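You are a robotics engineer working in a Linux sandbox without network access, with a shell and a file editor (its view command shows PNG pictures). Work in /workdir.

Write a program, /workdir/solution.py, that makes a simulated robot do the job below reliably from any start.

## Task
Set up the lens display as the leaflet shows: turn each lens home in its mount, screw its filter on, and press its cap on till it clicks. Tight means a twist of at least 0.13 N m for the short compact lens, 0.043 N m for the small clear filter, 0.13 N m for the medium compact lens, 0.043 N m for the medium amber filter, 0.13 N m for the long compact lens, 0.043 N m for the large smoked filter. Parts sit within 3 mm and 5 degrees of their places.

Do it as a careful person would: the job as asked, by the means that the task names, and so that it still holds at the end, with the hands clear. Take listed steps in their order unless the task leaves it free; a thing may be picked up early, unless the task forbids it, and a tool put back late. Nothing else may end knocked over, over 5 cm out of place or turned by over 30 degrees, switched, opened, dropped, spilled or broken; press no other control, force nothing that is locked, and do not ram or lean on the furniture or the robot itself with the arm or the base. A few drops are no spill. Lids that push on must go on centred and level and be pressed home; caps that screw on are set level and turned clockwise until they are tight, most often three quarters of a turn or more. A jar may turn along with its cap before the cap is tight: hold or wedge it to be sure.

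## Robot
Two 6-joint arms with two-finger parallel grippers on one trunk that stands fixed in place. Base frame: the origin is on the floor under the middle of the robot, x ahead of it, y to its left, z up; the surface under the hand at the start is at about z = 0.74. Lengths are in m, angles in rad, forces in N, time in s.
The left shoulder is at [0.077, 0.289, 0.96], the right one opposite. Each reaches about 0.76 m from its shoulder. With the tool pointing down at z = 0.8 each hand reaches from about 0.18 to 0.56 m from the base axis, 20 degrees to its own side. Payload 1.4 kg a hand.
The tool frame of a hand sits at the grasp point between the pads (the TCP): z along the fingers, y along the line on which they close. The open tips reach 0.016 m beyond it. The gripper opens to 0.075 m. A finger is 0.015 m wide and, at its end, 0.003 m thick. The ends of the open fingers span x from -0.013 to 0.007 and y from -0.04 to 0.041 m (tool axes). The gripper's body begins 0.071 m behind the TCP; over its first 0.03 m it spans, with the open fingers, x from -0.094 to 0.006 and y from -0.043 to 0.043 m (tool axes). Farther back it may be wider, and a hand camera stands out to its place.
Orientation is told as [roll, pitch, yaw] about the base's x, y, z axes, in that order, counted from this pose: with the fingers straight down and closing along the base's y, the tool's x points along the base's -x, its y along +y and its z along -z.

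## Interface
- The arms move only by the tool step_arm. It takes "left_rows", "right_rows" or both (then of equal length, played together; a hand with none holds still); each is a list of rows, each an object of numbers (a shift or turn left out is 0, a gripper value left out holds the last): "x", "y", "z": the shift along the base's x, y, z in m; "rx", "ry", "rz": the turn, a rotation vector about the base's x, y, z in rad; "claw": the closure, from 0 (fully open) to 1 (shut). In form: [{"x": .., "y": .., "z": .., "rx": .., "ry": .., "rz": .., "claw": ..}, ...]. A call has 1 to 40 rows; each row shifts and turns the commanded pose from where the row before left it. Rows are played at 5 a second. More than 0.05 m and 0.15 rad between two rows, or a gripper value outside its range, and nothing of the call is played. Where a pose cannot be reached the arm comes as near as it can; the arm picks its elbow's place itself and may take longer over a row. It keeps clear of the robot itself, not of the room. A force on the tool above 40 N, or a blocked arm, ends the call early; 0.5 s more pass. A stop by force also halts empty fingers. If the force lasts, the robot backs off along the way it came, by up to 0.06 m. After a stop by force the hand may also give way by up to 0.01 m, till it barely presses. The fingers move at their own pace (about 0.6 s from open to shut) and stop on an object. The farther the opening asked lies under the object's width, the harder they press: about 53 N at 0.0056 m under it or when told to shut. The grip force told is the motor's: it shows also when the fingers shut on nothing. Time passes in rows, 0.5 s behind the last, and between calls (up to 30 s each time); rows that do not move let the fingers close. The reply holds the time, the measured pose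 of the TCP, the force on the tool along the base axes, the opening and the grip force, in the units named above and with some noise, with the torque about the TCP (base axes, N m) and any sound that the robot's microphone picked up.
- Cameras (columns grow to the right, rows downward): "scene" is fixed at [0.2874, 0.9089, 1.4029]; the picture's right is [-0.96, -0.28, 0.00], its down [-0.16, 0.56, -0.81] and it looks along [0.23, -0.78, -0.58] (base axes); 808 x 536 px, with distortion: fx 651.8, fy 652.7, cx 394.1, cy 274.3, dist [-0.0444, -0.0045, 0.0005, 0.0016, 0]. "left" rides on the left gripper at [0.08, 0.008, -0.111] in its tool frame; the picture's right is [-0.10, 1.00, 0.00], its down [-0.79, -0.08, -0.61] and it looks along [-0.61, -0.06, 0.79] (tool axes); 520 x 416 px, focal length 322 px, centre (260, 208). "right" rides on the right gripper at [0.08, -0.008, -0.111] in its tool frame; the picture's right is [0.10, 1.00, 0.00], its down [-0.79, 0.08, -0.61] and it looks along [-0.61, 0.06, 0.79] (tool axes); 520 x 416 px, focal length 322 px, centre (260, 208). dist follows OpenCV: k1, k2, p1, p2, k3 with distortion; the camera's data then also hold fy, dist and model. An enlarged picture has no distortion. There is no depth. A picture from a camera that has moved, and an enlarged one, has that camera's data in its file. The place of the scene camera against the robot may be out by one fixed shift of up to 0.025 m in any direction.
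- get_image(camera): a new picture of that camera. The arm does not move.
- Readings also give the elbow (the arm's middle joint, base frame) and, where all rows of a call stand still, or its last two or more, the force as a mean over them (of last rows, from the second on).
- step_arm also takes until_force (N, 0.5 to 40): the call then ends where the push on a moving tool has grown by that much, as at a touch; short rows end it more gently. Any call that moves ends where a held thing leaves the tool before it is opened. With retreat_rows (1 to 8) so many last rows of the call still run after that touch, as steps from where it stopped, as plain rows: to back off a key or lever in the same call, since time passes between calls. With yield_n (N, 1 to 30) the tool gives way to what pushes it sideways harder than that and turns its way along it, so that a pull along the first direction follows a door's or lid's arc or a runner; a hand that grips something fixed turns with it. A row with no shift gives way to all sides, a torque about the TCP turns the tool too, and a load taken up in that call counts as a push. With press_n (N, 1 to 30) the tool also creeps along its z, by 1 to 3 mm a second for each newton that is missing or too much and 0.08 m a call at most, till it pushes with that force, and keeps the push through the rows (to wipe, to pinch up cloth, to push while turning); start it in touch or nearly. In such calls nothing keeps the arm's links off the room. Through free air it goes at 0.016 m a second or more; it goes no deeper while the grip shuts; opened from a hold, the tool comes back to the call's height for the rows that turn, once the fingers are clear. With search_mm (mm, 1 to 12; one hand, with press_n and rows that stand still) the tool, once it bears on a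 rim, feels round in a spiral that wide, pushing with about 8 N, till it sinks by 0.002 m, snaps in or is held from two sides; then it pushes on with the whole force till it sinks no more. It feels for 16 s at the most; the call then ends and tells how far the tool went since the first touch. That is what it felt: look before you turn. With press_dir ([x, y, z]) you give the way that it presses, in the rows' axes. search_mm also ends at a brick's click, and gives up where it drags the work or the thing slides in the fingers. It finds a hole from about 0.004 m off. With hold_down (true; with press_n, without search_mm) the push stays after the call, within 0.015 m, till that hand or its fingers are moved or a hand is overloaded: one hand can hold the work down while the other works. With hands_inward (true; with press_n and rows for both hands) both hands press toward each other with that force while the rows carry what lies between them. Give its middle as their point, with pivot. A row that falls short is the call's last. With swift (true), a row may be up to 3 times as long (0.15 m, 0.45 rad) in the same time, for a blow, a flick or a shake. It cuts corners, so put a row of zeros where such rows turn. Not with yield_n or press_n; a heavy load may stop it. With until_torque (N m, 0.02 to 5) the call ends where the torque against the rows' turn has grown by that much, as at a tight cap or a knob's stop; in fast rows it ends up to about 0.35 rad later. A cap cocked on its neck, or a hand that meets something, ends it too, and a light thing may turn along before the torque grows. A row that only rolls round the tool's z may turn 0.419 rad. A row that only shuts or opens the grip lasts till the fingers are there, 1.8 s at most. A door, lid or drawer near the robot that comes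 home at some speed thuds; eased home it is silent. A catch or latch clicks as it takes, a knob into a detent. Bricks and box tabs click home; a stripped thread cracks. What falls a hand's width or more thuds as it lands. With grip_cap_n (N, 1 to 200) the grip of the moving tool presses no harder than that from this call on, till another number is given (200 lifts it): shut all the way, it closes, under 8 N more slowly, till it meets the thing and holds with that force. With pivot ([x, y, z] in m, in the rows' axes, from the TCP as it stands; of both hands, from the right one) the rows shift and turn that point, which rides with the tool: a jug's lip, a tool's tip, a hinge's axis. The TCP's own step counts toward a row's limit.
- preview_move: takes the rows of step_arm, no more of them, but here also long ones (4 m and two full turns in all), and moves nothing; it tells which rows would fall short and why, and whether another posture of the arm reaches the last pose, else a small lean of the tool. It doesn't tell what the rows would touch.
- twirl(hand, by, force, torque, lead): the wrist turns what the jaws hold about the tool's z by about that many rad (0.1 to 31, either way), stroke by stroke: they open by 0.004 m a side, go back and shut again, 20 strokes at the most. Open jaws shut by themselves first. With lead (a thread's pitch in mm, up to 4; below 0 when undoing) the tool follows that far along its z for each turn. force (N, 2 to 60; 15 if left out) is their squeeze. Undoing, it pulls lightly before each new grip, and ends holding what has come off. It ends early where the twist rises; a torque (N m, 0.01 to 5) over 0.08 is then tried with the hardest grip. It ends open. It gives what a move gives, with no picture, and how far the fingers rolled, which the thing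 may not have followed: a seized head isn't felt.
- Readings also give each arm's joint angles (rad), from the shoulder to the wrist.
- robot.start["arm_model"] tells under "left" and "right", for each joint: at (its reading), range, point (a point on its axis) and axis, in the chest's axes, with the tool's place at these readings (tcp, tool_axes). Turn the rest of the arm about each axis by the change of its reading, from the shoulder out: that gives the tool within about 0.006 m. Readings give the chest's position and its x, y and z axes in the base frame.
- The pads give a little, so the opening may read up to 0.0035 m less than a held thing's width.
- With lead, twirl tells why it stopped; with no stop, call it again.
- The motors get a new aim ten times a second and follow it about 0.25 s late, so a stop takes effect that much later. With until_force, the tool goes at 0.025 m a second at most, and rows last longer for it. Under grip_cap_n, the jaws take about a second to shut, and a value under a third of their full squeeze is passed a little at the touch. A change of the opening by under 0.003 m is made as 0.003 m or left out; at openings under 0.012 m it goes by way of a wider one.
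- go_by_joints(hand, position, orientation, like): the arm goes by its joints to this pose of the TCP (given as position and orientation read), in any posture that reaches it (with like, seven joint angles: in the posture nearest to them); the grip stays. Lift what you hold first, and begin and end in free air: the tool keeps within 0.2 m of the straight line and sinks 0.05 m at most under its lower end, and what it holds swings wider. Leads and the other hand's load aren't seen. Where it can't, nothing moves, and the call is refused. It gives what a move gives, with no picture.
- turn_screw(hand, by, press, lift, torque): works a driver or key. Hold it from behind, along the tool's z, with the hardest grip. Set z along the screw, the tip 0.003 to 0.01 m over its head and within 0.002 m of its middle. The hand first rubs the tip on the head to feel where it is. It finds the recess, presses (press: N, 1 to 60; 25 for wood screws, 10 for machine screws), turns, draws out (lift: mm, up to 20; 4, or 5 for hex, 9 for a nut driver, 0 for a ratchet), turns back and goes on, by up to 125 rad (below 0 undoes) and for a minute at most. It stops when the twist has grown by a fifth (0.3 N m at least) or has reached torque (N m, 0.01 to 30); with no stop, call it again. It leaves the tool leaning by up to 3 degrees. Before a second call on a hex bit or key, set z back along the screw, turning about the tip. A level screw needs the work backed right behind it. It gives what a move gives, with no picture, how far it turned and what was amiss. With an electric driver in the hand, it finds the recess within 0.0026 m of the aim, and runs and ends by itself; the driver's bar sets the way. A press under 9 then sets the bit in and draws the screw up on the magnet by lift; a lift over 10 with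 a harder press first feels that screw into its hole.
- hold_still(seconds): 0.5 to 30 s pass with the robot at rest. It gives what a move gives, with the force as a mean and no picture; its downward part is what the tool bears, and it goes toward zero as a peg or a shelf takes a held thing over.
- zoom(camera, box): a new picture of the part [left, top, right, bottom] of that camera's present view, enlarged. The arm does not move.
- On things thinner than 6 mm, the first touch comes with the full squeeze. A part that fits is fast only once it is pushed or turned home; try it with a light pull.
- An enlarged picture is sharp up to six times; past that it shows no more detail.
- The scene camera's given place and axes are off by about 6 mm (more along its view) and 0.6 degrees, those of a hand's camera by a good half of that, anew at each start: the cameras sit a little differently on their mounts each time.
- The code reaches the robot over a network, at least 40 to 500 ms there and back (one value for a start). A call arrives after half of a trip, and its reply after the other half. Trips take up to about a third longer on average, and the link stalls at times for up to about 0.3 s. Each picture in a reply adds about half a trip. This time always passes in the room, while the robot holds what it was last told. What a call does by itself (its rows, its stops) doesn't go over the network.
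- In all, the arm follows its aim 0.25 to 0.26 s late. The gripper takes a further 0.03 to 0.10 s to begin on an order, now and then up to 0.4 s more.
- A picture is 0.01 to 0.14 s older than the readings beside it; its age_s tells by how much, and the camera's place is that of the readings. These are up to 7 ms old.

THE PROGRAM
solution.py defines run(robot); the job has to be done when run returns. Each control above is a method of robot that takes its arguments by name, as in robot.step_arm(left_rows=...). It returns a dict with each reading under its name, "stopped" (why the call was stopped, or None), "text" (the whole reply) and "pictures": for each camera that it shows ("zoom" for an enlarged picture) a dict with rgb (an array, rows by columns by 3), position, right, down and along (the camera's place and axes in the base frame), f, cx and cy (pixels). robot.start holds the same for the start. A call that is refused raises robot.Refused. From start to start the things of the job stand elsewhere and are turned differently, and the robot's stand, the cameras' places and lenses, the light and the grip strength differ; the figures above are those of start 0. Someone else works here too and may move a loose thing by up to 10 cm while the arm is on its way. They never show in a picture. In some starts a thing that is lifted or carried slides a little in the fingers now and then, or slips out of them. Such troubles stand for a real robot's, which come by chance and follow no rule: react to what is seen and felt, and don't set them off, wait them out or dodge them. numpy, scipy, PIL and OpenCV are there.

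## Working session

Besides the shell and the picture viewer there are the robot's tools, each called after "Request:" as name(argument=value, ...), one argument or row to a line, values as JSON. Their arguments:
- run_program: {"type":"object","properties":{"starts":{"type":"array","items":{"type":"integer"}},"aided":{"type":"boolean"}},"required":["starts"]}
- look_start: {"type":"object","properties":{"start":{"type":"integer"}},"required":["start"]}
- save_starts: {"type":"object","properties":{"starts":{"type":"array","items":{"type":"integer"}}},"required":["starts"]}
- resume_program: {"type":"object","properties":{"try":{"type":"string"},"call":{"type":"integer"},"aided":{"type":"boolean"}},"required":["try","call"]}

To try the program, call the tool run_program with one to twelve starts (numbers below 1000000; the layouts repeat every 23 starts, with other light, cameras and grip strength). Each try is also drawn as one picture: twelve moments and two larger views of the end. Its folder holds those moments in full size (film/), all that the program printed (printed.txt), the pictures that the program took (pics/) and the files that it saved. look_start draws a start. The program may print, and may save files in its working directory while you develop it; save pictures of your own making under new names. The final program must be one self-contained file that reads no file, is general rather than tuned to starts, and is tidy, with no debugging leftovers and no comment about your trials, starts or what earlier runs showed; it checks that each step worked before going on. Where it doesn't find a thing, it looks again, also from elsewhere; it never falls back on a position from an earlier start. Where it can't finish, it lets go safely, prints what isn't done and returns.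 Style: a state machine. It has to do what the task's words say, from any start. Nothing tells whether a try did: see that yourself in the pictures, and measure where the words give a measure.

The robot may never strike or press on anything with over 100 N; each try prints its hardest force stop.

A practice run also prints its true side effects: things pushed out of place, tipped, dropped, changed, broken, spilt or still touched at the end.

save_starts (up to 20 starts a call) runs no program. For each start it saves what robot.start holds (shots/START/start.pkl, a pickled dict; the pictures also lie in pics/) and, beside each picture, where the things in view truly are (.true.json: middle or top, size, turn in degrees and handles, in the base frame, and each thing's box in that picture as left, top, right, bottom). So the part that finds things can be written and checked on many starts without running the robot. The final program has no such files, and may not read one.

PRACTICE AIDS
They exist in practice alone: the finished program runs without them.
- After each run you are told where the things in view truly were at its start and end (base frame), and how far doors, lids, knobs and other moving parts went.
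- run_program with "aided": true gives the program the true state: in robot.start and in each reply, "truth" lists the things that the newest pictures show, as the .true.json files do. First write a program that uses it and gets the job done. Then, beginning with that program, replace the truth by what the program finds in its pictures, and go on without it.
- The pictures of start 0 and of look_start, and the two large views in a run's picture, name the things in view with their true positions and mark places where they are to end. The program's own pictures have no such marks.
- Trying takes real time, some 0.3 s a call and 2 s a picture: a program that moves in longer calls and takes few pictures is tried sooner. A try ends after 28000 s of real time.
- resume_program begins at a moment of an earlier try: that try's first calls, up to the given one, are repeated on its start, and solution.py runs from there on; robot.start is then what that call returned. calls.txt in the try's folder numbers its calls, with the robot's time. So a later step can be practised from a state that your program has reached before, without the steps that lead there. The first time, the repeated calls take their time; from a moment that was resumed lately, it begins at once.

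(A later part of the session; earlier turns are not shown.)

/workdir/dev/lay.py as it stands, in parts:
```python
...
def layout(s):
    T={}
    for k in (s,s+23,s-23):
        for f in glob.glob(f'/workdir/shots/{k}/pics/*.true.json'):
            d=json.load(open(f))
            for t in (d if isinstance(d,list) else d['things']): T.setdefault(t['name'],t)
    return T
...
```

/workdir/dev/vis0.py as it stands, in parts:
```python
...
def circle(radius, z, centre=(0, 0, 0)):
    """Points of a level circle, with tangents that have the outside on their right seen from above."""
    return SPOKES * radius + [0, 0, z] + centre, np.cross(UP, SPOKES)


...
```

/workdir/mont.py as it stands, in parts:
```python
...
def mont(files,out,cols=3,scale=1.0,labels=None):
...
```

```bash
cd /workdir; cat dev/vis0.py; cat dev/dbg.py; cat dev/x3.py; cat dev/e17.py; cat b.sh vl.py
```

```text
TABLE = 0.74
RING = np.linspace(0, 2 * math.pi, 72, endpoint=False)
SPOKES = np.stack([np.cos(RING), np.sin(RING), 0 * RING], 1)


def unit(v):
    v = np.asarray(v, float)
    return v / np.maximum(np.linalg.norm(v, axis=-1, keepdims=True), 1e-12)


def nearest_rotation(M):
    u, _, v = np.linalg.svd(M)
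    return u @ v


def frame_along(axis):
    """Axes whose z is the given direction, reached by the shortest turn from upright."""
    w = np.cross(UP, axis)
    s = np.linalg.norm(w)
    return rot((w / s if s > 1e-9 else np.array([1.0, 0, 0])) * math.atan2(s, axis[2]))


def angle_between(a, b):
    return math.atan2(np.linalg.norm(np.cross(a, b)), np.dot(a, b))


class Pose:
    """A place and a set of axes."""

    def __init__(self, p, R=None):
        self.p = np.array(p, float)
        self.R = np.eye(3) if R is None else np.array(R, float)

    def __matmul__(self, other):
        if isinstance(other, Pose):
            return Pose(self.p + self.R @ other.p, self.R @ other.R)
        return self.p + np.asarray(other, float) @ self.R.T

    def inverse(self):
        return Pose(-self.R.T @ self.p, self.R.T)

    def shifted(self, d):
        return Pose(self.p + d, self.R)

    def turned(self, w, about=None):
        T = rot(w)
        about = self.p if about is None else about
        return Pose(about + T @ (self.p - about), T @ self.R)

    @property
    def axis(self):
        return self.R[:, 2]


class View:
    """A picture with its camera. `blind` marks the pixels that the hand's own fingers cover."""

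    def __init__(self, picture, camera, white, blind=None):
        self.rgb = picture["rgb"]
        self.camera = camera
        self.f, self.centre = float(picture["f"]), np.array([picture["cx"], picture["cy"]], float)
        self.size = np.array(self.rgb.shape[1::-1])
        self.blind = blind
        image = cv2.GaussianBlur(self.rgb.astype(np.float32), (0, 0), 0.7) / np.asarray(white, np.float32)
        r, g, b = cv2.split(image)
        self.maps = {"light": (r + g + b) / 3,
                     "yellow": np.minimum(r, g) - b - 0.5 * np.abs(r - g),
                     "green": 1.5 * (g - np.maximum(r, b)),
                     "blue": b - 0.5 * (r + g),
                     "amber": np.minimum(r - g, g - b) * 2}

    def project(self, points):
        d = (np.asarray(points, float) - self.camera.p) @ self.camera.R
        return self.centre + self.f * d[..., :2] / np.maximum(d[..., 2:], 1e-3)

    def rays(self, uv):
        d = (np.asarray(uv, float) - self.centre) / self.f
        return unit(np.concatenate([d, np.ones_like(d[..., :1])], -1) @ self.camera.R.T)

    def at_height(self, uv, z):
        d = self.rays(uv)
        return self.camera.p + d * ((np.asarray(z) - self.camera.p[2]) / np.minimum(d[..., 2], -1e-3))[..., None]

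    def sample(self, image, uv):
        flat = (uv - 0.5).astype(np.float32).reshape(-1, 2)
        pad = -len(flat) % 512
        grid = np.concatenate([flat, np.zeros((pad, 2), np.float32)]).reshape(-1, 512, 2)
        if not len(grid):
            return np.zeros(uv.shape[:-1], np.float32)
        out = cv2.remap(image, grid, None, cv2.INTER_LINEAR, borderMode=cv2.BORDER_REPLICATE)
        return out.reshape(-1)[:len(flat)].reshape(uv.shape[:-1])

    def shows(self, uv):
        inside = ((uv > 2) & (uv < self.size - 2)).all(-1)
        return inside if self.blind is None else inside & (self.sample(self.blind, uv) < 0.5)

    def tint(self, colour):
        """How strongly each pixel has the colour, from 0 to 1."""
        key = "tint " + colour
        if key not in self.maps:
            self.maps[key] = np.clip((self.maps[colour] / (self.maps["light"] + 0.08) - 0.15) / 0.3, 0, 1)
        return self.maps[key]


def white_of(rgb):
    """The colour of the bare table top, which fills the brighter half of a picture."""
    pixels = rgb[::4, ::4].reshape(-1, 3).astype(float)
    total = pixels.sum(1)
    low, high = np.percentile(total, [60, 90])
    return np.median(pixels[(total >= low) & (total <= high)], 0)


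def meets(eye, points, pose, cylinders, beyond=False):
    """Which sight lines from the eye to the points pass through a stack of (radius, low, high) cylinders."""
    o = pose.R.T @ (eye - pose.p)
    d = (points - eye) @ pose.R
    a = np.maximum(d[:, 0] ** 2 + d[:, 1] ** 2, 1e-12)
    mid = -(d[:, 0] * o[0] + d[:, 1] * o[1]) / a
    miss = o[0] ** 2 + o[1] ** 2 - mid * mid * a
    dz = np.where(np.abs(d[:, 2]) < 1e-9, 1e-9, d[:, 2])
    hit = np.zeros(len(points), bool)
    for radius, low, high in cylinders:
        half = np.sqrt(np.maximum(radius * radius - miss, 0) / a)
        t0, t1 = (low - o[2]) / dz, (high - o[2]) / dz
        enter = np.maximum(mid - half, np.minimum(t0, t1))
        leave = np.minimum(mid + half, np.maximum(t0, t1))
        hit |= (enter < leave) & (leave > 0) & (beyond | (enter < 0.995))
    return hit


def circle(radius, z, centre=(0, 0, 0)):
    """Points of a level circle, with tangents that have the outside on their right seen from above."""
    return SPOKES * radius + [0, 0, z] + centre, np.cross(UP, SPOKES)


def outline(cylinders, eye):
    """Points and tangents of the silhouette of a stack of cylinders, with the outward direction at each."""
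    parts = []
    for radius, low, high in cylinders:
        for z, up in ((low, -1.0), (high, 1.0)):
            P, T = circle(radius, z)
            keep = (((eye - P) * SPOKES).sum(1) > 0) != (up * (eye[2] - z) > 0)
            parts.append((P[keep], T[keep], SPOKES[keep] + [0, 0, up]))
        reach = math.hypot(eye[0], eye[1])
        if reach > radius * 1.05:
            zs = np.arange(low + 0.001, high, 0.002)[:, None]
            for sign in (-1, 1):
                a = math.atan2(eye[1], eye[0]) + sign * math.acos(radius / reach)
                out = np.array([math.cos(a), math.sin(a), 0])
                parts.append((out * radius + zs * UP, np.tile(UP, (len(zs), 1)), np.tile(out, (len(zs), 1))))
    P, T, O = (np.concatenate(x) for x in zip(*parts))
    side = unit(np.cross(T, P - eye))
    side *= np.sign((side * O).sum(1))[:, None]
    free = ~meets(eye, P + side * 0.0002, Pose([0, 0, 0]), cylinders, beyond=True)
    return P[free], T[free], side[free]


class Edges:
    """Model edge points in a body's frame: `rise` points to the side where the named map is higher."""

    def __init__(self, points, tangents, rise, channel, weight=1.0, on_dark=True):
        self.points, self.tangents, self.rise = points, tangents, rise
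        self.channel, self.weight, self.on_dark = channel, weight, on_dark

    def where(self, keep):
        return Edges(self.points[keep], self.tangents[keep], self.rise[keep], self.channel, self.weight, self.on_dark)


def seek_edges(view, pose, edges, reach, others):
    """Looks for each model edge point across its direction, up to `reach` metres to either side."""
    P = pose @ edges.points
    uv = view.project(P)
    keep = view.shows(uv)
    for shape, place in others:
        if shape.cylinders:
            wider = [(r + 0.0008, low - 0.0008, high + 0.0008) for r, low, high in shape.cylinders]
            keep &= ~meets(view.camera.p, P, place, wider, beyond=not edges.on_dark)
    if not keep.any():
        return None
    edges, P, uv = edges.where(keep), P[keep], uv[keep]
    along = unit(view.project(P + 1e-4 * edges.tangents @ pose.R.T) - uv)
    normal = np.stack([-along[:, 1], along[:, 0]], 1)
    normal *= np.where(((view.project(P + 1e-4 * edges.rise @ pose.R.T) - uv) * normal).sum(1) < 0, -1, 1)[:, None]
    scale = view.f / np.linalg.norm(P - view.camera.p, axis=1).mean()
    span = max(reach * scale, 1.5)
    step = max(0.5, span / 20)
    t = np.arange(-math.ceil(span / step) - 3, math.ceil(span / step) + 4) * step
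    spread = np.array([-1, 0, 1]) * min(2.0, max(0.7, scale * 0.0004))
    X = uv[:, None, None] + t[None, :, None, None] * normal[:, None, None] + spread[:, None] * along[:, None, None]
    value = view.sample(view.maps[edges.channel], X).mean(2)
    light = view.sample(view.maps["light"], X[:, :, 1])[:, 2:-2]
    slope = value[:, 4:] - value[:, :-4]
    contrast = slope / (light + 0.06)
    peak = (slope[:, 1:-1] >= slope[:, :-2]) & (slope[:, 1:-1] > slope[:, 2:])
    strong = np.minimum(contrast[:, 1:-1], 0.5) * np.sqrt(np.clip(slope[:, 1:-1], 0, 0.25))
    score = np.where(peak & (contrast[:, 1:-1] > 0.07), strong, 0) * np.exp(-(t[3:-3] / span) ** 2)
    k, i = score.argmax(1) + 1, np.arange(len(uv))
    a, b, c = slope[i, k - 1], slope[i, k], slope[i, k + 1]
    offset = t[k + 2] + step * np.clip(0.5 * (a - c) / np.minimum(a - 2 * b + c, -1e-6), -1, 1)
    weight = (score.max(1) > 0) * np.clip(contrast[i, k] / 0.25, 0, 1) * edges.weight
    return edges.points, uv + offset[:, None] * normal, normal, weight, np.full(len(uv), scale)


class Fit:
    """A fitted pose, with the share of the visible model edges that were found and their number."""

    def __init__(self, pose, share=0.0, count=0, shares=None, information=None):
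        self.pose, self.share, self.count = pose, share, count
        self.shares, self.information = shares or {}, information


def fit_pose(views, shape, pose, reaches, spread=(0.01, 0.01, 0.01, 0.2, 0.2, 0.2), others=(), prior=None):
    """Moves the shape until its edges lie on those in the views; `spread` is how far it may stray from the prior."""
    prior = pose if prior is None else prior
    stiffness = np.diag(1 / np.asarray(spread, float) ** 2)
    for reach in reaches:
        found = []
        for view in views:
            for edges in shape.edges(pose.inverse() @ view.camera.p):
                hits = seek_edges(view, pose, edges, reach, others)
                if hits is not None:
                    found.append((view, edges.channel, hits))
        if not found:
            return Fit(pose)
        for _ in range(4):
            H, g, errors = np.zeros((6, 6)), np.zeros(6), []
            for view, channel, (points, uv, normal, weight, scale) in found:
                P = pose @ points
                d = (P - view.camera.p) @ view.camera.R
                error = ((uv - view.project(P)) * normal).sum(1)
                push = np.concatenate([normal, -(normal * d[:, :2]).sum(1, keepdims=True) / d[:, 2:]], 1)
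                push = (push * view.f / d[:, 2:]) @ view.camera.R.T
                J = np.concatenate([push, np.cross(P - pose.p, push)], 1)
                width = np.maximum(0.3 * reach * scale, 0.5)
                w = weight / (1 + (error / width) ** 2) ** 2 / (0.8 ** 2 + (0.0003 * scale) ** 2)
                H += (J * w[:, None]).T @ J
                g += J.T @ (w * error)
                errors.append((channel, (weight > 0) & (np.abs(error) < np.maximum(0.0004 * scale, 0.8))))
            back = np.concatenate([prior.p - pose.p, rotvec(prior.R @ pose.R.T)])
            move = np.linalg.solve(H + stiffness, g + stiffness @ back)
            pose = pose.turned(move[3:]).shifted(move[:3])
    good = np.concatenate([e for _, e in errors])
    shares = {c: np.concatenate([e for name, e in errors if name == c]).mean() for c, _ in errors}
    return Fit(pose, good.mean(), int(good.sum()), shares, H)
import sys,pickle,glob,json
sys.path.append('/workdir')
from mont import mont
np.set_printoptions(precision=4,suppress=True,linewidth=200)
def camof(p): return Pose(p['position'],nearest_rotation(np.stack([p['right'],p['down'],p['along']],1)))
def loadpic(f):
    d=json.load(open(f[:-4]+'.json')); d={k:(np.array(v) if isinstance(v,list) else v) for k,v in d.items()}; d['rgb']=cv2.imread(f)[...,::-1].copy(); return d
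def draw(view,items,z=1.0,gamma=0.6,im=None):
    if im is None:
        im=cv2.LUT(view.rgb[...,::-1].copy(),((np.arange(256)/255)**gamma*255).astype(np.uint8)); im=cv2.resize(im,None,fx=z,fy=z,interpolation=cv2.INTER_CUBIC)
    for shape,pose in items:
        for e in shape.edges(pose.inverse()@view.camera.p):
            if not len(e.points): continue
            uv=view.project(pose@e.points); ok=view.shows(uv)
            for u in uv[ok]: cv2.circle(im,tuple(int(x) for x in (u*z-0.5)*16),14,(0,0,255) if e.channel=='light' else (255,0,255),-1,cv2.LINE_AA,4)
    return im
import pickle, time
np.set_printoptions(precision=4,suppress=True,linewidth=200)
LOG=[]
def dump(): pickle.dump(LOG,open('log.pkl','wb'))
def down(yaw,tilt=0): return Rz(yaw)@Ry(-tilt)@DOWN_AXES
STD=('clock','left_','right_','chest','left joints allow','right joints allow')
def extra(r): return [l for l in r['text'].split('\n') if not l.startswith(STD)]
DEAD=np.radians([0.17,0.55,0.25,0.3,0.25,0.3]); K=np.array([80,80,80,10,10,10.])
DQ0={'left':[-0.19,-0.48,0.75,-0.51,-0.68,-3.92],'right':[-0.08,0,0.57,-0.36,0.23,0.23]}
def jac(h,q):
    p,R=fk(h,q); J=np.zeros((6,6))
    for i in range(6):
        p1,R1=fk(h,q+np.eye(6)[i]*1e-5); J[:,i]=np.r_[p1-p,rotvec(R1@R.T)]/1e-5
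    return J
OUT=open('out.txt','w')
def P(*a): print(*a,file=OUT,flush=True)
class X:
    def __init__(s,robot,h,dq):
        s.robot=robot; s.h=h; s.r=robot.start; s.dq=np.radians(dq); s.cmd=s.read(); s.qc=s.q(); s.F=np.zeros(6); s.verbose=False
    def read(s): return Pose(s.r[s.h+'_position'],axes_from_rpy(s.r[s.h+'_orientation']))
    def q(s): t=s.read(); return ik(s.h,t.p,t.R)+s.dq
    def pose(s): return Pose(*fk(s.h,s.q()))
    def sync(s):
        t=s.read(); s.r=s.robot.go_by_joints(hand=s.h,position=t.p.tolist(),orientation=list(s.r[s.h+'_orientation'])); s.cmd=t; s.qc=ik(s.h,t.p,t.R)+s.dq
    def send(s,qs,claw=None,**kw):
        rows=[]
        for q in qs:
            t=Pose(*fk(s.h,q-s.dq)); d=t.p-s.cmd.p; w=rotvec(t.R@s.cmd.R.T)
            n=max(1,int(math.ceil(max(np.linalg.norm(d)/0.049,np.linalg.norm(w)/0.149))))
            rows+=[dict(x=d[0]/n,y=d[1]/n,z=d[2]/n,rx=w[0]/n,ry=w[1]/n,rz=w[2]/n) for _ in range(n)]; s.cmd=t; s.qc=q
        if claw is not None: rows[0]['claw']=claw
        for i in range(0,len(rows),40):
            s.r=s.robot.step_arm(**{s.h+'_rows':rows[i:i+40]},**kw)
            if s.r['stopped']: s.cmd=s.read(); s.qc=s.q(); s.F=np.zeros(6); break
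    def play(s,qs,F=None,**kw):
        F0=s.F; F=np.zeros(6) if F is None else np.r_[F,np.zeros(6-len(F))]; last=s.q(); side=np.clip((s.qc-last-jac(s.h,last).T@F0/K)/DEAD,-1,1); out=[]
        for i,q in enumerate(qs):
            side=np.clip(side+(q-last)/0.002,-1,1); last=q; f=F0+(F-F0)*min(1,(i+1)/min(3,len(qs))); out.append(q+DEAD*side+jac(s.h,q).T@f/K)
        s.F=F; s.send(out,**kw)
    def line(s,t,step=0.03,ang=0.12,**kw):
        a=s.pose(); d=t.p-a.p; w=rotvec(t.R@a.R.T); n=max(1,int(math.ceil(max(np.linalg.norm(d)/step,np.linalg.norm(w)/ang))))
        s.play([ik(s.h,a.p+d*k/n,rot(w*k/n)@a.R) for k in range(1,n+1)],**kw)
    def joint(s,t,**kw):
        q=ik(s.h,t.p,t.R); q0=s.q(); n=int(np.abs(q-q0).max()/0.09)+1; s.play([q0+(q-q0)*k/n for k in range(1,n+1)],**kw)
    def nudge(s,t,wrist=False):
        q=s.q(); a=s.pose(); lash=s.qc-q; J=jac(s.h,q); e=np.r_[t.p-a.p,rotvec(t.R@a.R.T)]
        W=np.array([1,1,0.7,0.05,0.05,0.02]); cost=np.array([.12,.08,.05,.015,.015,.02])*(1 if np.linalg.norm(e[:3])<0.0025 else 0.1)
        A=J*W[:,None]; d=np.linalg.solve(A.T@A+np.diag(cost**2),A.T@(e*W))
        big=np.abs(d)*np.linalg.norm(A,axis=0)>0.00025; sg=np.sign(d)
        want=np.where(big,d+sg*np.maximum(sg*lash,DEAD),lash)
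        n=int(np.linalg.norm(e[:3])/0.004)+1
        s.send([q+want-np.where(big,d,0)*(1-k/n) for k in range(1,n+1)])
    def settle(s,t,tol=0.0006,ztol=0.001,n=8):
        for i in range(n):
            e=t.p-s.pose().p
            if s.verbose: P('   settle',(e*1000).round(1),np.degrees(s.qc-s.q()).round(2))
            if np.linalg.norm(e[:2])<tol and abs(e[2])<ztol: break
            s.nudge(t.shifted([0,0,max(0,-e[2]*0.3) if e[2]<-0.003 else 0]))
        e=t.p-s.pose().p; P('   settled',i,(e*1000).round(1),np.degrees(rotvec(t.R@s.pose().R.T)).round(1))
    def arc(s,c,ang,dz=0,step=0.1,a=None,**kw):
        a=a or s.pose(); n=int(abs(ang)/step+0.999); T=[a.turned(UP*ang*k/n,c).shifted(UP*dz*k/n) for k in range(1,n+1)]
        s.play([ik(s.h,t.p,t.R) for t in T],**kw); return T[-1]
    def push(s,F,n=2,at=None):
        q=s.q() if at is None else ik(s.h,at.p,at.R); F0=s.F; s.F=np.r_[F,np.zeros(6-len(F))]; s.send([q+jac(s.h,q).T@(F0+(s.F-F0)*k/n)/K for k in range(1,n+1)])
    def claw(s,c,**kw): s.r=s.robot.step_arm(**{s.h+'_rows':[{'claw':c}]},**kw)
    def hold(s,t=0.6): s.r=s.robot.hold_still(seconds=t)
    def say(s,tag):
        r=s.r;h=s.h;t=s.pose(); lag=s.qc-s.q(); W=np.linalg.solve(jac(h,s.q()).T,K*lag)
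        P(tag,'p',t.p,'ax',(np.degrees(t.axis[:2])).round(1),'yaw %.0f'%math.degrees(math.atan2(-t.R[0,1],t.R[1,1])),'F',r.get(h+'_mean force',r[h+'_ft_force']),'Tz',r[h+'_wrist_torque'][2],'own %.1f %.2f'%(W[2],W[5]),'gap',r[h+'_finger_gap'],r['stopped'] or '',extra(r) or '')
    def truth(s,*names,show=True):
        r=s.robot.get_image(camera=s.h); T={t['name']:t for t in r['truth']}; LOG.append(dict(tag='truth',hand=s.h,pictures=r['pictures'],truth=r['truth'],read={k:v for k,v in s.r.items() if k not in ('pictures','truth')}))
        if show: P('     truth',[(t['name'][:9],t['centre'],t['yaw'],t['tilt']) for t in T.values() if any(n in t['name'] for n in names)])
        return T
def where(A,name,show=False): return np.array([v for k,v in A.truth(name,show=show).items() if name in k][0]['centre'])
def pick(A,c,z,R,grip,name):
    c=np.array([c[0],c[1],z]); A.joint(Pose(c+[0,0,0.06],R),claw=0); A.line(Pose(c+[0,0,0.015],R),step=0.012); A.settle(Pose(c,R),0.001)
    A.claw(1,grip_cap_n=grip); A.say('grip'); d=A.pose().inverse()@where(A,name,True); A.line(Pose(c+[0,0,0.09],R),step=0.02); return d
def hover(A,d,name,goal,R):
    g=Pose(np.array(goal)-R@d,R); A.joint(g.shifted([0,0,0.05])); A.line(g.shifted([0,0,0.02]),step=0.01); A.settle(g.shifted([0,0,0.008]),0.001)
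    d=A.pose().inverse()@where(A,name); g=Pose(np.array(goal)-R@d,R); A.settle(g.shifted([0,0,0.002])); return g
def mount_short(L):
    d=pick(L,[0.513,0.229],0.779,down(0),20,'short'); g=hover(L,d,'short',[0.2888,0.0816,0.784],down(0.5)); L.line(g.shifted([0,0,-0.007]),step=0.002); L.push([0,0,-4]); L.say('press'); L.truth('short')
    L.arc(L.pose().p,-1.3,F=[0,0,-4]); L.say('turned'); L.truth('short'); L.push([0,0,0]); L.claw(0); L.line(L.pose().shifted([0,0,0.09]))
CAM={h:np.array([0.08,-0.008*SIDE[h],-0.111]) for h in SIDE}
def lookpose(h,pt,dist,tilt,roll=0):
    pt=np.array([*pt[:2],0.76]); az=math.atan2(pt[1]+0.3*SIDE[h],pt[0]-0.06); R=Rz(az+roll)@Ry(-tilt)@DOWN_AXES; d=R@[-math.sin(0.38),0,math.cos(0.38)]
    return Pose(pt-d*dist-R@CAM[h],R)
def run(robot):
    A={h:X(robot,h,np.zeros(6)) for h in SIDE}
    def pic(a,tag,box=None):
        t=time.time(); r=robot.zoom(camera=a.h,box=box) if box else robot.get_image(camera=a.h); LOG.append(dict(tag=tag,hand=a.h,pictures=r['pictures'],truth=r.get('truth'),read={k:v for k,v in a.r.items() if k not in ('pictures','truth')}))
    A['right'].joint(Pose([0.24,-0.5,0.97],down(-0.6)))
    for h,V in (('left',(((0.40,0.42),0.38,-0.2),((0.66,0.45),0.45,0.2),((0.64,0.15),0.45,0.2),((0.42,0.08),0.38,-0.1))),('right',(((0.47,-0.2),0.36,-0.15),((0.44,0.05),0.4,0.1)))):
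        a=A[h]
        for i,(pt,dist,tilt) in enumerate(V):
            a.joint(lookpose(h,pt,dist,tilt),claw=0); pic(a,'survey')
            if i==0: pic(a,'fingers',[110,110,410,350]); a.claw(0.65); pic(a,'fingers',[150,140,370,316])
        if h=='left': a.joint(Pose([0.24,0.5,0.97],down(0.6)))
    a.joint(Pose([0.24,-0.5,0.97],down(-0.6))); r=robot.zoom(camera='scene',box=[0,0,808,536]); LOG.append(dict(tag='scene',pictures=r['pictures'],truth=r.get('truth')))
    dump()
#!/bin/bash
cd /workdir/dev; cat "$@" > ../solution.py
from mont import *
import pickle,sys,glob
run=sys.argv[1]; d=sorted(glob.glob(f'runs/{run}*'))[0]
fs=sorted(glob.glob(d+'/pics/*.png'))
sel=sys.argv[2] if len(sys.argv)>2 else 'left,right,zoom'
fs=[f for f in fs if any(k in f for k in sel.split(',')) and '000_' not in f]
if len(sys.argv)>3: fs=eval('fs['+sys.argv[3]+']')
ims=[cv2.LUT(cv2.imread(f),((np.arange(256)/255)**0.7*255).astype(np.uint8)) for f in fs]
mont(ims,'v/a.png',4,float(sys.argv[4]) if len(sys.argv)>4 else 0.75,[f.split('/')[-1][:-4] for f in fs])
```

```bash
cd /workdir; cat dev/dims.py; cat dev/t4.py; cat dev/cal2.py; cat dev/lay.py; cat mont.py; nproc; free -g
```

```text
exec(open('kin.py').read()+open('vis0.py').read()+open('dbg.py').read())
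def band_edges(R,b0,b1,colour,eye):
    out=[]
    for z,up in ((b0,-1),(b1,1)):
        P,T=circle(R,z); keep=(unit(eye-P)*SPOKES).sum(1)>0.12
        out.append(Edges(P,T,np.tile(UP*up,(len(P),1)),colour).where(keep))
    return out
class Lens:
    def __init__(s,colour,r,z): s.colour=colour; s.r=np.array(r); s.z=np.array(z)
    @property
    def cylinders(s):
        r,z=s.r,s.z; return [(r[0],z[1],z[0]),(r[1],z[2],z[1]),(r[2],z[3],z[2]),(r[3],z[4],z[3])]
    def edges(s,eye): return [Edges(*outline(s.cylinders,eye),'light',on_dark=False)]+band_edges(s.r[1],s.z[1],s.z[2],s.colour,eye)
def load(run,name):
    out=[]
    for l in pickle.load(open(f'../runs/{run}/log.pkl','rb')):
        p=list(l['pictures'].values())[0]
        if l['tag']=='white': w=white_of(p['rgb'])
        elif name in l['tag']: out.append((View(p,camof(p),w),l['thing']))
    return out
def solve(items,shape,sr,sz,its=6):
    r0,z0=shape.r.copy(),shape.z.copy(); nr=len(r0); n=nr+len(z0)
    for it in range(its):
        H=np.zeros((n,n)); g=np.zeros(n); sh=[]
        for c in items:
            v=c['v']; f=fit_pose([v],shape,c['pose'],(0.0015,0.0008),spread=c['spread'],prior=c['prior']); c['pose']=pose=f.pose; sh.append(f.share)
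            A=np.zeros((n+6,n+6)); b=np.zeros(n+6)
            for e in shape.edges(pose.inverse()@v.camera.p):
                hit=seek_edges(v,pose,e,0.001,())
                if hit is None: continue
                P,uv,nn,w,sc=hit; res=lambda Q,T=pose:((uv-v.project(T@Q))*nn).sum(1); e0=res(P); rad=np.hypot(P[:,0],P[:,1]); J=[]
                for r in shape.r: J.append((res(P+1e-5*(np.abs(rad-r)<1e-8)[:,None]*P*[1,1,0]/rad[:,None])-e0)/1e-5)
                for z in shape.z: J.append((res(P+1e-5*(np.abs(P[:,2]-z)<1e-8)[:,None]*UP)-e0)/1e-5)
                for k in range(3): J.append((res(P,pose.shifted(np.eye(3)[k]*1e-5))-e0)/1e-5)
                for k in range(3): J.append((res(P,pose.turned(np.eye(3)[k]*1e-5))-e0)/1e-5)
                J=np.array(J).T; w=w/(1+(e0/(0.0003*sc))**2)**2; A+=(J*w[:,None]).T@J; b+=J.T@(w*e0)
            A[n:,n:]+=np.diag(1/np.array(c['spread'])**2); S=A[:n,n:]@np.linalg.inv(A[n:,n:]); H+=A[:n,:n]-S@A[n:,:n]; g+=b[:n]-S@b[n:]
        sg=np.r_[sr,sz]; d=-np.linalg.solve(H+np.diag(1/sg**2),g+np.r_[shape.r-r0,shape.z-z0]/sg**2); shape.r=shape.r+d[:nr]; shape.z=shape.z+d[nr:]
    print((shape.r*1000).round(2),(shape.z*1000).round(2),np.round(sh,2))
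def lens_guess(v,shape,H):
    t=v.tint(shape.colour); n,lab,st,cen=cv2.connectedComponentsWithStats((t>0.5).astype(np.uint8)); k=1+np.argmax(st[1:,4]/(1+(np.linalg.norm(cen[1:]-v.centre*0-v.size/2,axis=1)/200)**4)); best=None; R=shape.r[1]
    for axis in [UP]+list(SPOKES[::3]):
        F=frame_along(axis); P,_=circle(R,-0.0045); P=P@F.T; N=SPOKES@F.T; base=TABLE+(H if axis[2] else R); ray=v.rays(cen[k]+0.5); w=np.clip(-N@ray,0,1)*np.linalg.norm(np.cross(np.cross(axis,N),ray),axis=1); m=(P*w[:,None]).sum(0)/w.sum()
        pose=Pose(v.at_height(cen[k]+0.5,base+m[2])-m,F); sc=(v.sample(t,v.project(P+pose.p))*w).sum()/w.sum()-np.clip(v.sample(v.maps['light'],v.project(pose@np.r_[circle(R*0.8,-H*0.7)[0],circle(R*0.8,-0.001)[0]])),0.4,1).mean()*2
        if best is None or sc>best[0]: best=(sc,pose)
    return best[1]
if __name__=='__main__':
  ims=[]
  for name,col,R,H,k1,runs in(('short','yellow',.025,.04,.018,('011_start11','011_start13')),('medium com','green',.027,.054,.024,('011_start13',)),('long','blue',.029,.078,.036,('011_start13',))):
    S=Lens(col,[R-.001,R-0.0002,R-.0004,R-.0012],[0,-.002,-.007,-k1,-H+.009]); items=[]
    for v,t in sum((load(r,name) for r in runs),[]):
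        sp=(.02,.02,.02,.2,.2,.2); g=lens_guess(v,S,H); f=fit_pose([v],S,g,(0.008,0.005,0.003,0.002),spread=sp); items.append(dict(v=v,pose=f.pose,prior=f.pose,spread=sp))
    solve(items,S,[.001,1e-6,.001,.001],[1e-6,.001,.001,.003,.003])
    ims+=[draw(c['v'],[(S,c['pose'])],1.0) for c in items[:8:2]]
  mont(ims,'../v/a.png',4,0.8)
exec(open('kin.py').read()+open('vis0.py').read()+open('dbg.py').read())
ZO=np.array([0.014,0.008,0,-0.008,-0.016,-0.03]); ZI=np.array([0.0135,0,-0.015,-0.03])
g=np.r_[[0.0032,0.0043,0.0058,0.0071,0.0102,0.0163],[0.0065]*6,[-0.0075,-0.019,-0.028,-0.038],[0.0003]*4,0.016,0.0003,0.0065]
def pts(g,gap):
    P=[];T=[];O=[]
    I=lambda z,Z,v:np.interp(z,Z[::-1],v[::-1])
    for s in (-1,1):
        z=np.linspace(ZO[-1],ZO[0],40); a=np.stack([I(z,ZO,g[6:12]),s*(gap/2+I(z,ZO,g[:6])),z],1); P+=[a];T+=[unit(np.gradient(a,axis=0))];O+=[np.tile([0,s,0],(40,1))]
        z=np.linspace(ZI[-1],ZI[0],30); a=np.stack([I(z,ZI,g[12:16]),s*(gap/2+I(z,ZI,g[16:20])),z],1); P+=[a];T+=[unit(np.gradient(a,axis=0))];O+=[np.tile([0,-s,0],(30,1))]
        x=np.linspace(-0.004,0.004,8); P+=[np.stack([x,0*x+s*(gap/2+g[21]),0*x+g[20]],1)];T+=[np.tile([1,0,0],(8,1))];O+=[np.tile([0,-s,0],(8,1))]
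        x=np.linspace(0.001,0.002,6); P+=[np.stack([0*x+g[22],s*(gap/2+x),0*x+g[20]],1)];T+=[np.tile([0,1,0],(6,1))];O+=[np.tile([0,0,1],(6,1))]
    return [np.concatenate(a).astype(float) for a in (P,T,O)]
class F:
    cylinders=()
    def __init__(s,gap): s.gap=gap
    def edges(s,eye): return [Edges(*pts(g,s.gap),'light')]
G=[]
for d in sorted(glob.glob('../runs/012*')):
    L=pickle.load(open(d+'/log.pkl','rb'))
    for h in ('left','right'):
        vs=[]
        for l in L:
            if l['hand']!=h: continue
            r=l['read']; p=list(l['pictures'].values())[0]; T=Pose(r[h+'_position'],axes_from_rpy(r[h+'_orientation']))
            if 'zoom' not in l['pictures']: w=white_of(p['rgb']); m=m if vs else T.inverse()@camof(p); continue
            vs.append((View(p,m,w),r[h+'_finger_gap']))
        G.append(dict(vs=vs,x=np.zeros(6)))
        G[-1]['x'][:3]=fit_pose([vs[0][0]],F(vs[0][1]),Pose([0,0,0]),(0.005,0.004,0.002),spread=(.003,.003,.003,.003,.003,.003)).pose.p
n=len(g); g0=g.copy()
for it in range(8):
    N=n+6*len(G); H=np.zeros((N,N)); b=np.zeros(N); E=[]
    for k,c in enumerate(G):
        for v,gap in c['vs']:
            PO=lambda x:Pose(x[:3],rot(x[3:]))
            pose=PO(c['x']); hit=seek_edges(v,pose,F(gap).edges(0)[0],0.002 if it<3 else 0.001,()); keep=v.shows(v.project(pose@pts(g,gap)[0])); _,uv,nn,w,sc=hit
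            f=lambda z:((uv-v.project(PO(z[n:])@pts(z[:n],gap)[0][keep]))*nn).sum(1)
            z=np.r_[g,c['x']]; r0=f(z); J=np.stack([(f(z+np.eye(n+6)[i]*1e-5)-r0)/1e-5 for i in range(n+6)],1); w=w/(1+(r0/(3 if it<3 else 0.7))**2)**2
            idx=np.r_[np.arange(n),n+6*k+np.arange(6)]; H[np.ix_(idx,idx)]+=(J*w[:,None]).T@J; b[idx]+=J.T@(w*r0); E.append(np.mean(np.abs(r0)<0.7))
    sg=np.r_[[0.003]*6,[0.0001]*1,[0.002]*5,[0.003]*8,1e-6,0.002,0.0001,np.tile([.003,.003,.003,.005,.005,.005],len(G))]
    x=np.r_[g-g0,np.concatenate([c['x'] for c in G])]
    d=-np.linalg.solve(H+np.diag(1/sg**2),b+x/sg**2); g+=d[:n]
    for k,c in enumerate(G): c['x']+=d[n+6*k:n+6*k+6]
print(g[:6],g[6:12],g[12:16],g[16:20],g[20:],np.round(E,2),sep='\n')
for c in G: print(c['x'][:3]*1000,np.degrees(c['x'][3:]))
c=G[0]; mont([draw(v,[(F(gap),Pose(c['x'][:3],rot(c['x'][3:])))],1.6)[:450] for v,gap in c['vs'][::3]],'../v/a.png',2)
from kin import *
import pickle
from scipy.optimize import least_squares
np.set_printoptions(precision=2,suppress=True,linewidth=200)
V=pickle.load(open('cal_views.pkl','rb'))
def ortho(R):
    u,_,v=np.linalg.svd(R); return u@v
for h in ('left','right'):
    D=[]
    for v in V:
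        l=v['l']
        if l['hand']!=h: continue
        r=l['read']; p=l['pictures'][h]; tp=np.array(r[h+'_position']); tR=axes_from_rpy(r[h+'_orientation'])
        D.append((ik(h,tp,tR),tR.T@(p['position']-tp),tR.T@np.stack([p['right'],p['down'],p['along']],1),v['c'],v['R']))
    cp=np.mean([d[1] for d in D],0); cR=ortho(np.mean([d[2] for d in D],0)); print(h,cp*1000,cR.T.round(4).tolist())
    def lever(q):
        p,R=fk(h,q); com=p+R@[-0.044,0,-0.1]; s=SIDE[h]; e=np.array([math.cos(s*q[0]),math.sin(s*q[0]),0]); rr=(com-[0.06,-0.3*s,0])@e
        r2=0.02; r3=r2+0.264*math.sin(q[1]); r4=r3+0.252*math.sin(q[1]+q[2]-0.24)
        return np.array([0,rr-r2,rr-r3,rr-r4,(fk(h,q+np.eye(6)[4]*1e-3)[0][2]-p[2])/-1e-3,0])
    def f(x,mode):
        out=[]
        for q,_,_,c,R in D:
            qq=q+np.radians(x[:6])
            if mode>=1: qq=qq+np.radians(x[15:21])*lever(q)/0.3
            p,T=fk(h,qq); cc=p+T@(cp+x[6:9]*1e-3); RR=T@rot(np.radians(x[9:12]))@cR
            W=Rz(np.radians(x[14])); C=np.array([0.382,0.076,0]); c2=W@(c-C)+C+[x[12]*1e-3,x[13]*1e-3,0]
            tgt=np.array([0.382,0.085,0.76]); tl=R.T@(tgt-c); 
            out+=list(((cc+RR@tl)-(c2+W@R@tl))*1000)+list(np.degrees(rotvec(RR@(W@R).T))*3)
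        return np.r_[out,x[:6]*0.1,x[6:9]*0.2,x[9:12]*1.5,x[12:15]*2,x[15:]*0.1]
    for mode in (0,1):
        r=least_squares(f,np.zeros(21),args=(mode,),loss='soft_l1')
        e=r.fun[:6*len(D)].reshape(-1,6)/[1,1,1,3,3,3]
        print(' dq',r.x[:6],'cam',r.x[6:12],'rail',r.x[12:15],'flex',r.x[15:],'rms',e.std(0))
import json,numpy as np,glob,pickle
def layout(s):
    T={}
    for k in (s,s+23,s-23):
        for f in glob.glob(f'/workdir/shots/{k}/pics/*.true.json'):
            d=json.load(open(f))
            for t in (d if isinstance(d,list) else d['things']): T.setdefault(t['name'],t)
    return T
if __name__=='__main__':
  for s in range(23):
    T=layout(s); r=T['lens display rail']; a=np.radians(r['yaw']); c=np.array(r['centre'][:2]); ex=np.array([np.cos(a),np.sin(a)]); ey=np.array([-ex[1],ex[0]])
    M=[c+k*0.0929*ex+0.0088*ey for k in(-1,0,1)]; dl=lambda p:int(100*np.hypot(p[0]-0.06,p[1]-0.3)+.5); dr=lambda p:int(100*np.hypot(p[0]-0.06,p[1]+0.3)+.5)
    print(s,r['centre'][:2],int(r['yaw']),'M',[f'{dl(m)}/{dr(m)}' for m in M],'lens',[f"{dl(T[n]['centre'])}/{dr(T[n]['centre'])}t{T[n]['tilt']}" for n in T if 'compact' in n],'discs R',sorted(dr(T[n]['centre']) for n in T if 'cap' in n or ('filter' in n and 'board' not in n)))
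import cv2,sys,numpy as np
def mont(files,out,cols=3,scale=1.0,labels=None):
    ims=[cv2.imread(f) if isinstance(f,str) else f for f in files]
    ims=[cv2.resize(i,None,fx=scale,fy=scale,interpolation=cv2.INTER_AREA if scale<1 else cv2.INTER_CUBIC) for i in ims]
    h=max(i.shape[0] for i in ims); w=max(i.shape[1] for i in ims)
    rows=(len(ims)+cols-1)//cols
    M=np.zeros((rows*h,cols*w,3),np.uint8)
    for k,i in enumerate(ims):
        i=i.copy()
        if labels: cv2.putText(i,str(labels[k]),(5,18),0,0.55,(0,255,255),1,cv2.LINE_AA)
        M[k//cols*h:k//cols*h+i.shape[0],k%cols*w:k%cols*w+i.shape[1]]=i
    cv2.imwrite(out,M)
2
               total        used        free      shared  buff/cache   available
Mem:               3           0           3           0           0           3
Swap:              0           0           0
```

View /workdir/start0/pics/000_scene.png

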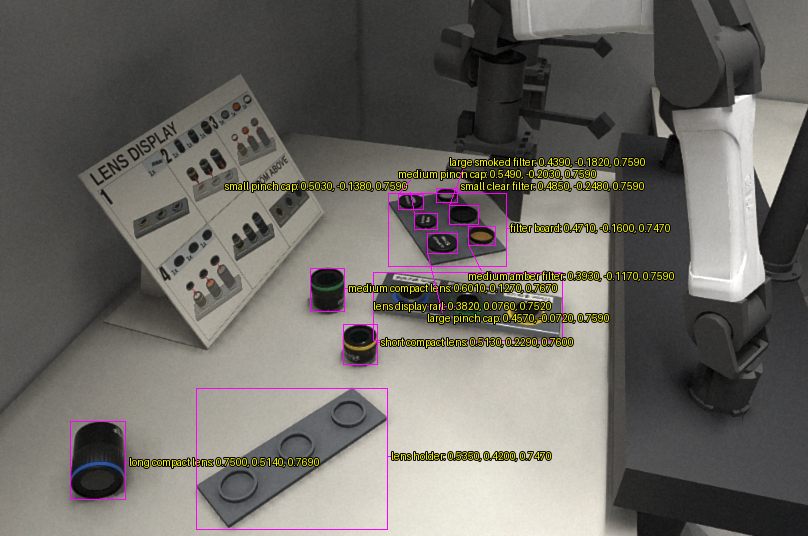

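```bash
cd /workdir; ls shots/0 shots/0/pics; cat shots/0/pics/*scene*.true.json | head -150
```

```text
shots/0:
pics
start.pkl

shots/0/pics:
000_left.json
000_left.png
000_left.true.json
000_right.json
000_right.png
000_right.true.json
000_scene.json
000_scene.png
000_scene.true.json
{"time_s": 0.0, "things": [{"name": "lens display rail", "centre": [0.382, 0.076, 0.752], "size": [0.29, 0.094, 0.024], "yaw": 2.0, "tilt": 0, "foot_top_z": [0.74, 0.764], "box": [373, 272, 562, 340]}, {"name": "short compact lens", "centre": [0.513, 0.229, 0.76], "size": [0.05, 0.05, 0.04], "yaw": 151.0, "tilt": 0, "foot_top_z": [0.74, 0.78], "box": [343, 324, 377, 364]}, {"name": "small clear filter", "centre": [0.485, -0.248, 0.759], "size": [0.042, 0.042, 0.01], "yaw": -85.0, "tilt": 0, "foot_top_z": [0.754, 0.764], "box": [436, 188, 457, 202]}, {"name": "small pinch cap", "centre": [0.503, -0.138, 0.759], "size": [0.042, 0.042, 0.009], "yaw": -80.0, "tilt": 0, "foot_top_z": [0.754, 0.763], "box": [414, 213, 437, 229]}, {"name": "medium compact lens", "centre": [0.601, 0.127, 0.767], "size": [0.054, 0.054, 0.054], "yaw": -83.0, "tilt": 0, "foot_top_z": [0.74, 0.794], "box": [310, 268, 344, 311]}, {"name": "medium amber filter", "centre": [0.393, -0.117, 0.759], "size": [0.049, 0.049, 0.01], "yaw": -65.0, "tilt": 0, "foot_top_z": [0.754, 0.763], "box": [468, 226, 495, 245]}, {"name": "medium pinch cap", "centre": [0.549, -0.203, 0.759], "size": [0.049, 0.049, 0.009], "yaw": -66.0, "tilt": 0, "foot_top_z": [0.754, 0.763], "box": [398, 194, 423, 209]}, {"name": "long compact lens", "centre": [0.75, 0.514, 0.769], "size": [0.058, 0.058, 0.078], "yaw": -56.0, "tilt": 90, "foot_top_z": [0.74, 0.798], "box": [70, 421, 125, 499]}, {"name": "large smoked filter", "centre": [0.439, -0.182, 0.759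], "size": [0.055, 0.055, 0.01], "yaw": -45.0, "tilt": 0, "foot_top_z": [0.754, 0.763], "box": [449, 205, 478, 224]}, {"name": "large pinch cap", "centre": [0.457, -0.072, 0.759], "size": [0.055, 0.055, 0.009], "yaw": -52.0, "tilt": 0, "foot_top_z": [0.754, 0.763], "box": [427, 233, 457, 253]}, {"name": "filter board", "centre": [0.471, -0.16, 0.747], "size": [0.232, 0.148, 0.014], "yaw": -55.0, "tilt": 0, "foot_top_z": [0.74, 0.754], "box": [388, 193, 506, 266]}, {"name": "lens holder", "centre": [0.535, 0.42, 0.747], "size": [0.24, 0.072, 0.015], "yaw": -122.0, "tilt": 0, "foot_top_z": [0.74, 0.755], "box": [196, 388, 387, 529]}]}
```

```bash
cd /workdir/dev; python lay.py; cat > t5.py <<'E'
from lay import *
import cv2
ims=[]
col={'short':(0,220,220),'medium com':(0,200,0),'long':(255,80,0)}
for s in range(23):
    T=layout(s); im=np.full((300,440,3),255,np.uint8); U=lambda p:(int(260-p[1]*400),int(380-p[0]*400))
    for n,t in T.items():
        if t['size'][0]>0.1:
            a=np.radians(t['yaw']); ex=np.array([np.cos(a),np.sin(a)])*t['size'][0]/2; ey=np.array([-np.sin(a),np.cos(a)])*t['size'][1]/2; c=np.array(t['centre'][:2])
            cv2.polylines(im,[np.array([U(c+i*ex+j*ey) for i,j in((1,1),(1,-1),(-1,-1),(-1,1))])],True,(0,0,0),1)
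    for n,t in T.items():
        if t['size'][0]<0.1:
            c=[v for k,v in col.items() if k in n]; cv2.circle(im,U(t['centre']),int(t['size'][0]*200),c[0] if c else ((0,0,200) if 'cap' in n else (120,120,120)),-1 if t['tilt']<45 else 2)
    for y in (0.3,-0.3): cv2.circle(im,U((0.06,y)),int(0.47*400),(180,180,180),1); cv2.circle(im,U((0.06,y)),int(0.6*400),(220,220,220),1)
    cv2.putText(im,str(s),(5,20),0,0.7,(0,0,0),2); cv2.rectangle(im,(0,0),(439,299),(0,0,0)); ims.append(im)
import sys; sys.path.append('..'); from mont import mont
mont(ims,'../v/a.png',5,0.85)
E
python t5.py
```

```text
0 [0.382, 0.076] 2 M ['32/44', '39/50', '47/57'] lens ['46/70t0', '57/69t0', '72/107t90'] discs R [38, 40, 43, 46, 47, 50]
1 [0.567, 0.031] 125 M ['65/61', '57/60', '49/60'] lens ['34/71t0', '65/100t90', '58/82t90'] discs R [38, 40, 44, 46, 48, 51]
2 [0.427, 0.17] 152 M ['48/61', '39/59', '30/58'] lens ['60/91t0', '43/86t0', '58/82t90'] discs R [42, 46, 50, 51, 53, 57]
3 [0.376, 0.106] -38 M ['28/53', '37/52', '46/53'] lens ['63/64t0', '47/75t90', '59/80t90'] discs R [42, 45, 49, 50, 52, 56]
4 [0.355, 0.052] -11 M ['30/43', '38/47', '47/52'] lens ['59/65t0', '59/86t90', '56/94t82'] discs R [31, 34, 39, 39, 42, 45]
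5 [0.357, 0.151] 19 M ['27/48', '33/55', '40/62'] lens ['39/79t0', '58/74t0', '67/107t90'] discs R [34, 36, 39, 42, 43, 46]
6 [0.512, 0.142] 14 M ['40/56', '47/64', '55/72'] lens ['58/98t21', '57/88t0', '33/68t90'] discs R [30, 35, 36, 41, 41, 46]
7 [0.431, 0.135] -110 M ['42/66', '41/57', '43/49'] lens ['62/87t0', '30/70t0', '54/74t90'] discs R [42, 42, 44, 50, 50, 51]
8 [0.474, 0.027] -172 M ['57/61', '50/52', '44/44'] lens ['68/71t0', '51/85t0', '60/75t90'] discs R [38, 39, 41, 46, 46, 48]
9 [0.512, 0.101] -17 M ['40/57', '49/61', '59/66'] lens ['43/82t19', '60/85t0', '63/96t90'] discs R [32, 37, 38, 43, 44, 49]
10 [0.518, 0.132] 155 M ['58/66', '49/62', '39/59'] lens ['43/90t0', '61/86t0', '49/78t90'] discs R [42, 43, 46, 49, 51, 53]
11 [0.416, 0.201] 139 M ['45/60', '37/61', '28/62'] lens ['28/73t0', '62/68t0', '56/92t90'] discs R [36, 37, 39, 44, 45, 47]
12 [0.503, 0.071] -174 M ['58/65', '50/57', '43/50'] lens ['32/57t0', '64/93t0', '53/78t90'] discs R [37, 37, 38, 44, 45, 45]
13 [0.472, 0.122] -91 M ['43/67', '46/60', '50/53'] lens ['53/69t0', '28/64t90', '37/84t90'] discs R [37, 37, 40, 45, 45, 47]
14 [0.54, 0.056] 15 M ['47/52', '53/60', '61/69'] lens ['41/80t0', '71/98t0', '59/81t90'] discs R [36, 42, 43, 47, 47, 53]
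15 [0.482, 0.132] -63 M ['40/65', '46/61', '53/59'] lens ['64/96t0', '54/84t0', '66/102t90'] discs R [43, 43, 44, 51, 51, 51]
16 [0.474, 0.047] -10 M ['40/49', '48/55', '57/61'] lens ['52/77t0', '30/62t0', '62/97t90'] discs R [41, 41, 42, 49, 49, 50]
17 [0.463, 0.007] -8 M ['41/45', '49/51', '58/58'] lens ['38/62t0', '59/76t0', '58/83t90'] discs R [33, 33, 34, 40, 41, 42]
18 [0.511, 0.025] 4 M ['45/48', '52/56', '60/64'] lens ['60/77t0', '32/59t0', '68/88t90'] discs R [37, 38, 41, 44, 46, 48]
19 [0.387, 0.103] -172 M ['46/59', '39/51', '32/45'] lens ['61/84t0', '39/81t0', '50/74t90'] discs R [32, 36, 40, 40, 42, 46]
20 [0.476, 0.074] 95 M ['52/50', '47/55', '42/61'] lens ['66/96t0', '28/64t0', '38/86t90'] discs R [36, 40, 43, 45, 47, 51]
21 [0.384, 0.126] 8 M ['29/48', '36/54', '44/61'] lens ['56/71t0', '66/103t0', '75/107t90'] discs R [39, 40, 42, 47, 47, 49]
22 [0.399, 0.104] -179 M ['48/59', '40/52', '32/46'] lens ['55/94t0', '41/85t0', '36/60t90'] discs R [35, 39, 43, 43, 46, 50]
```

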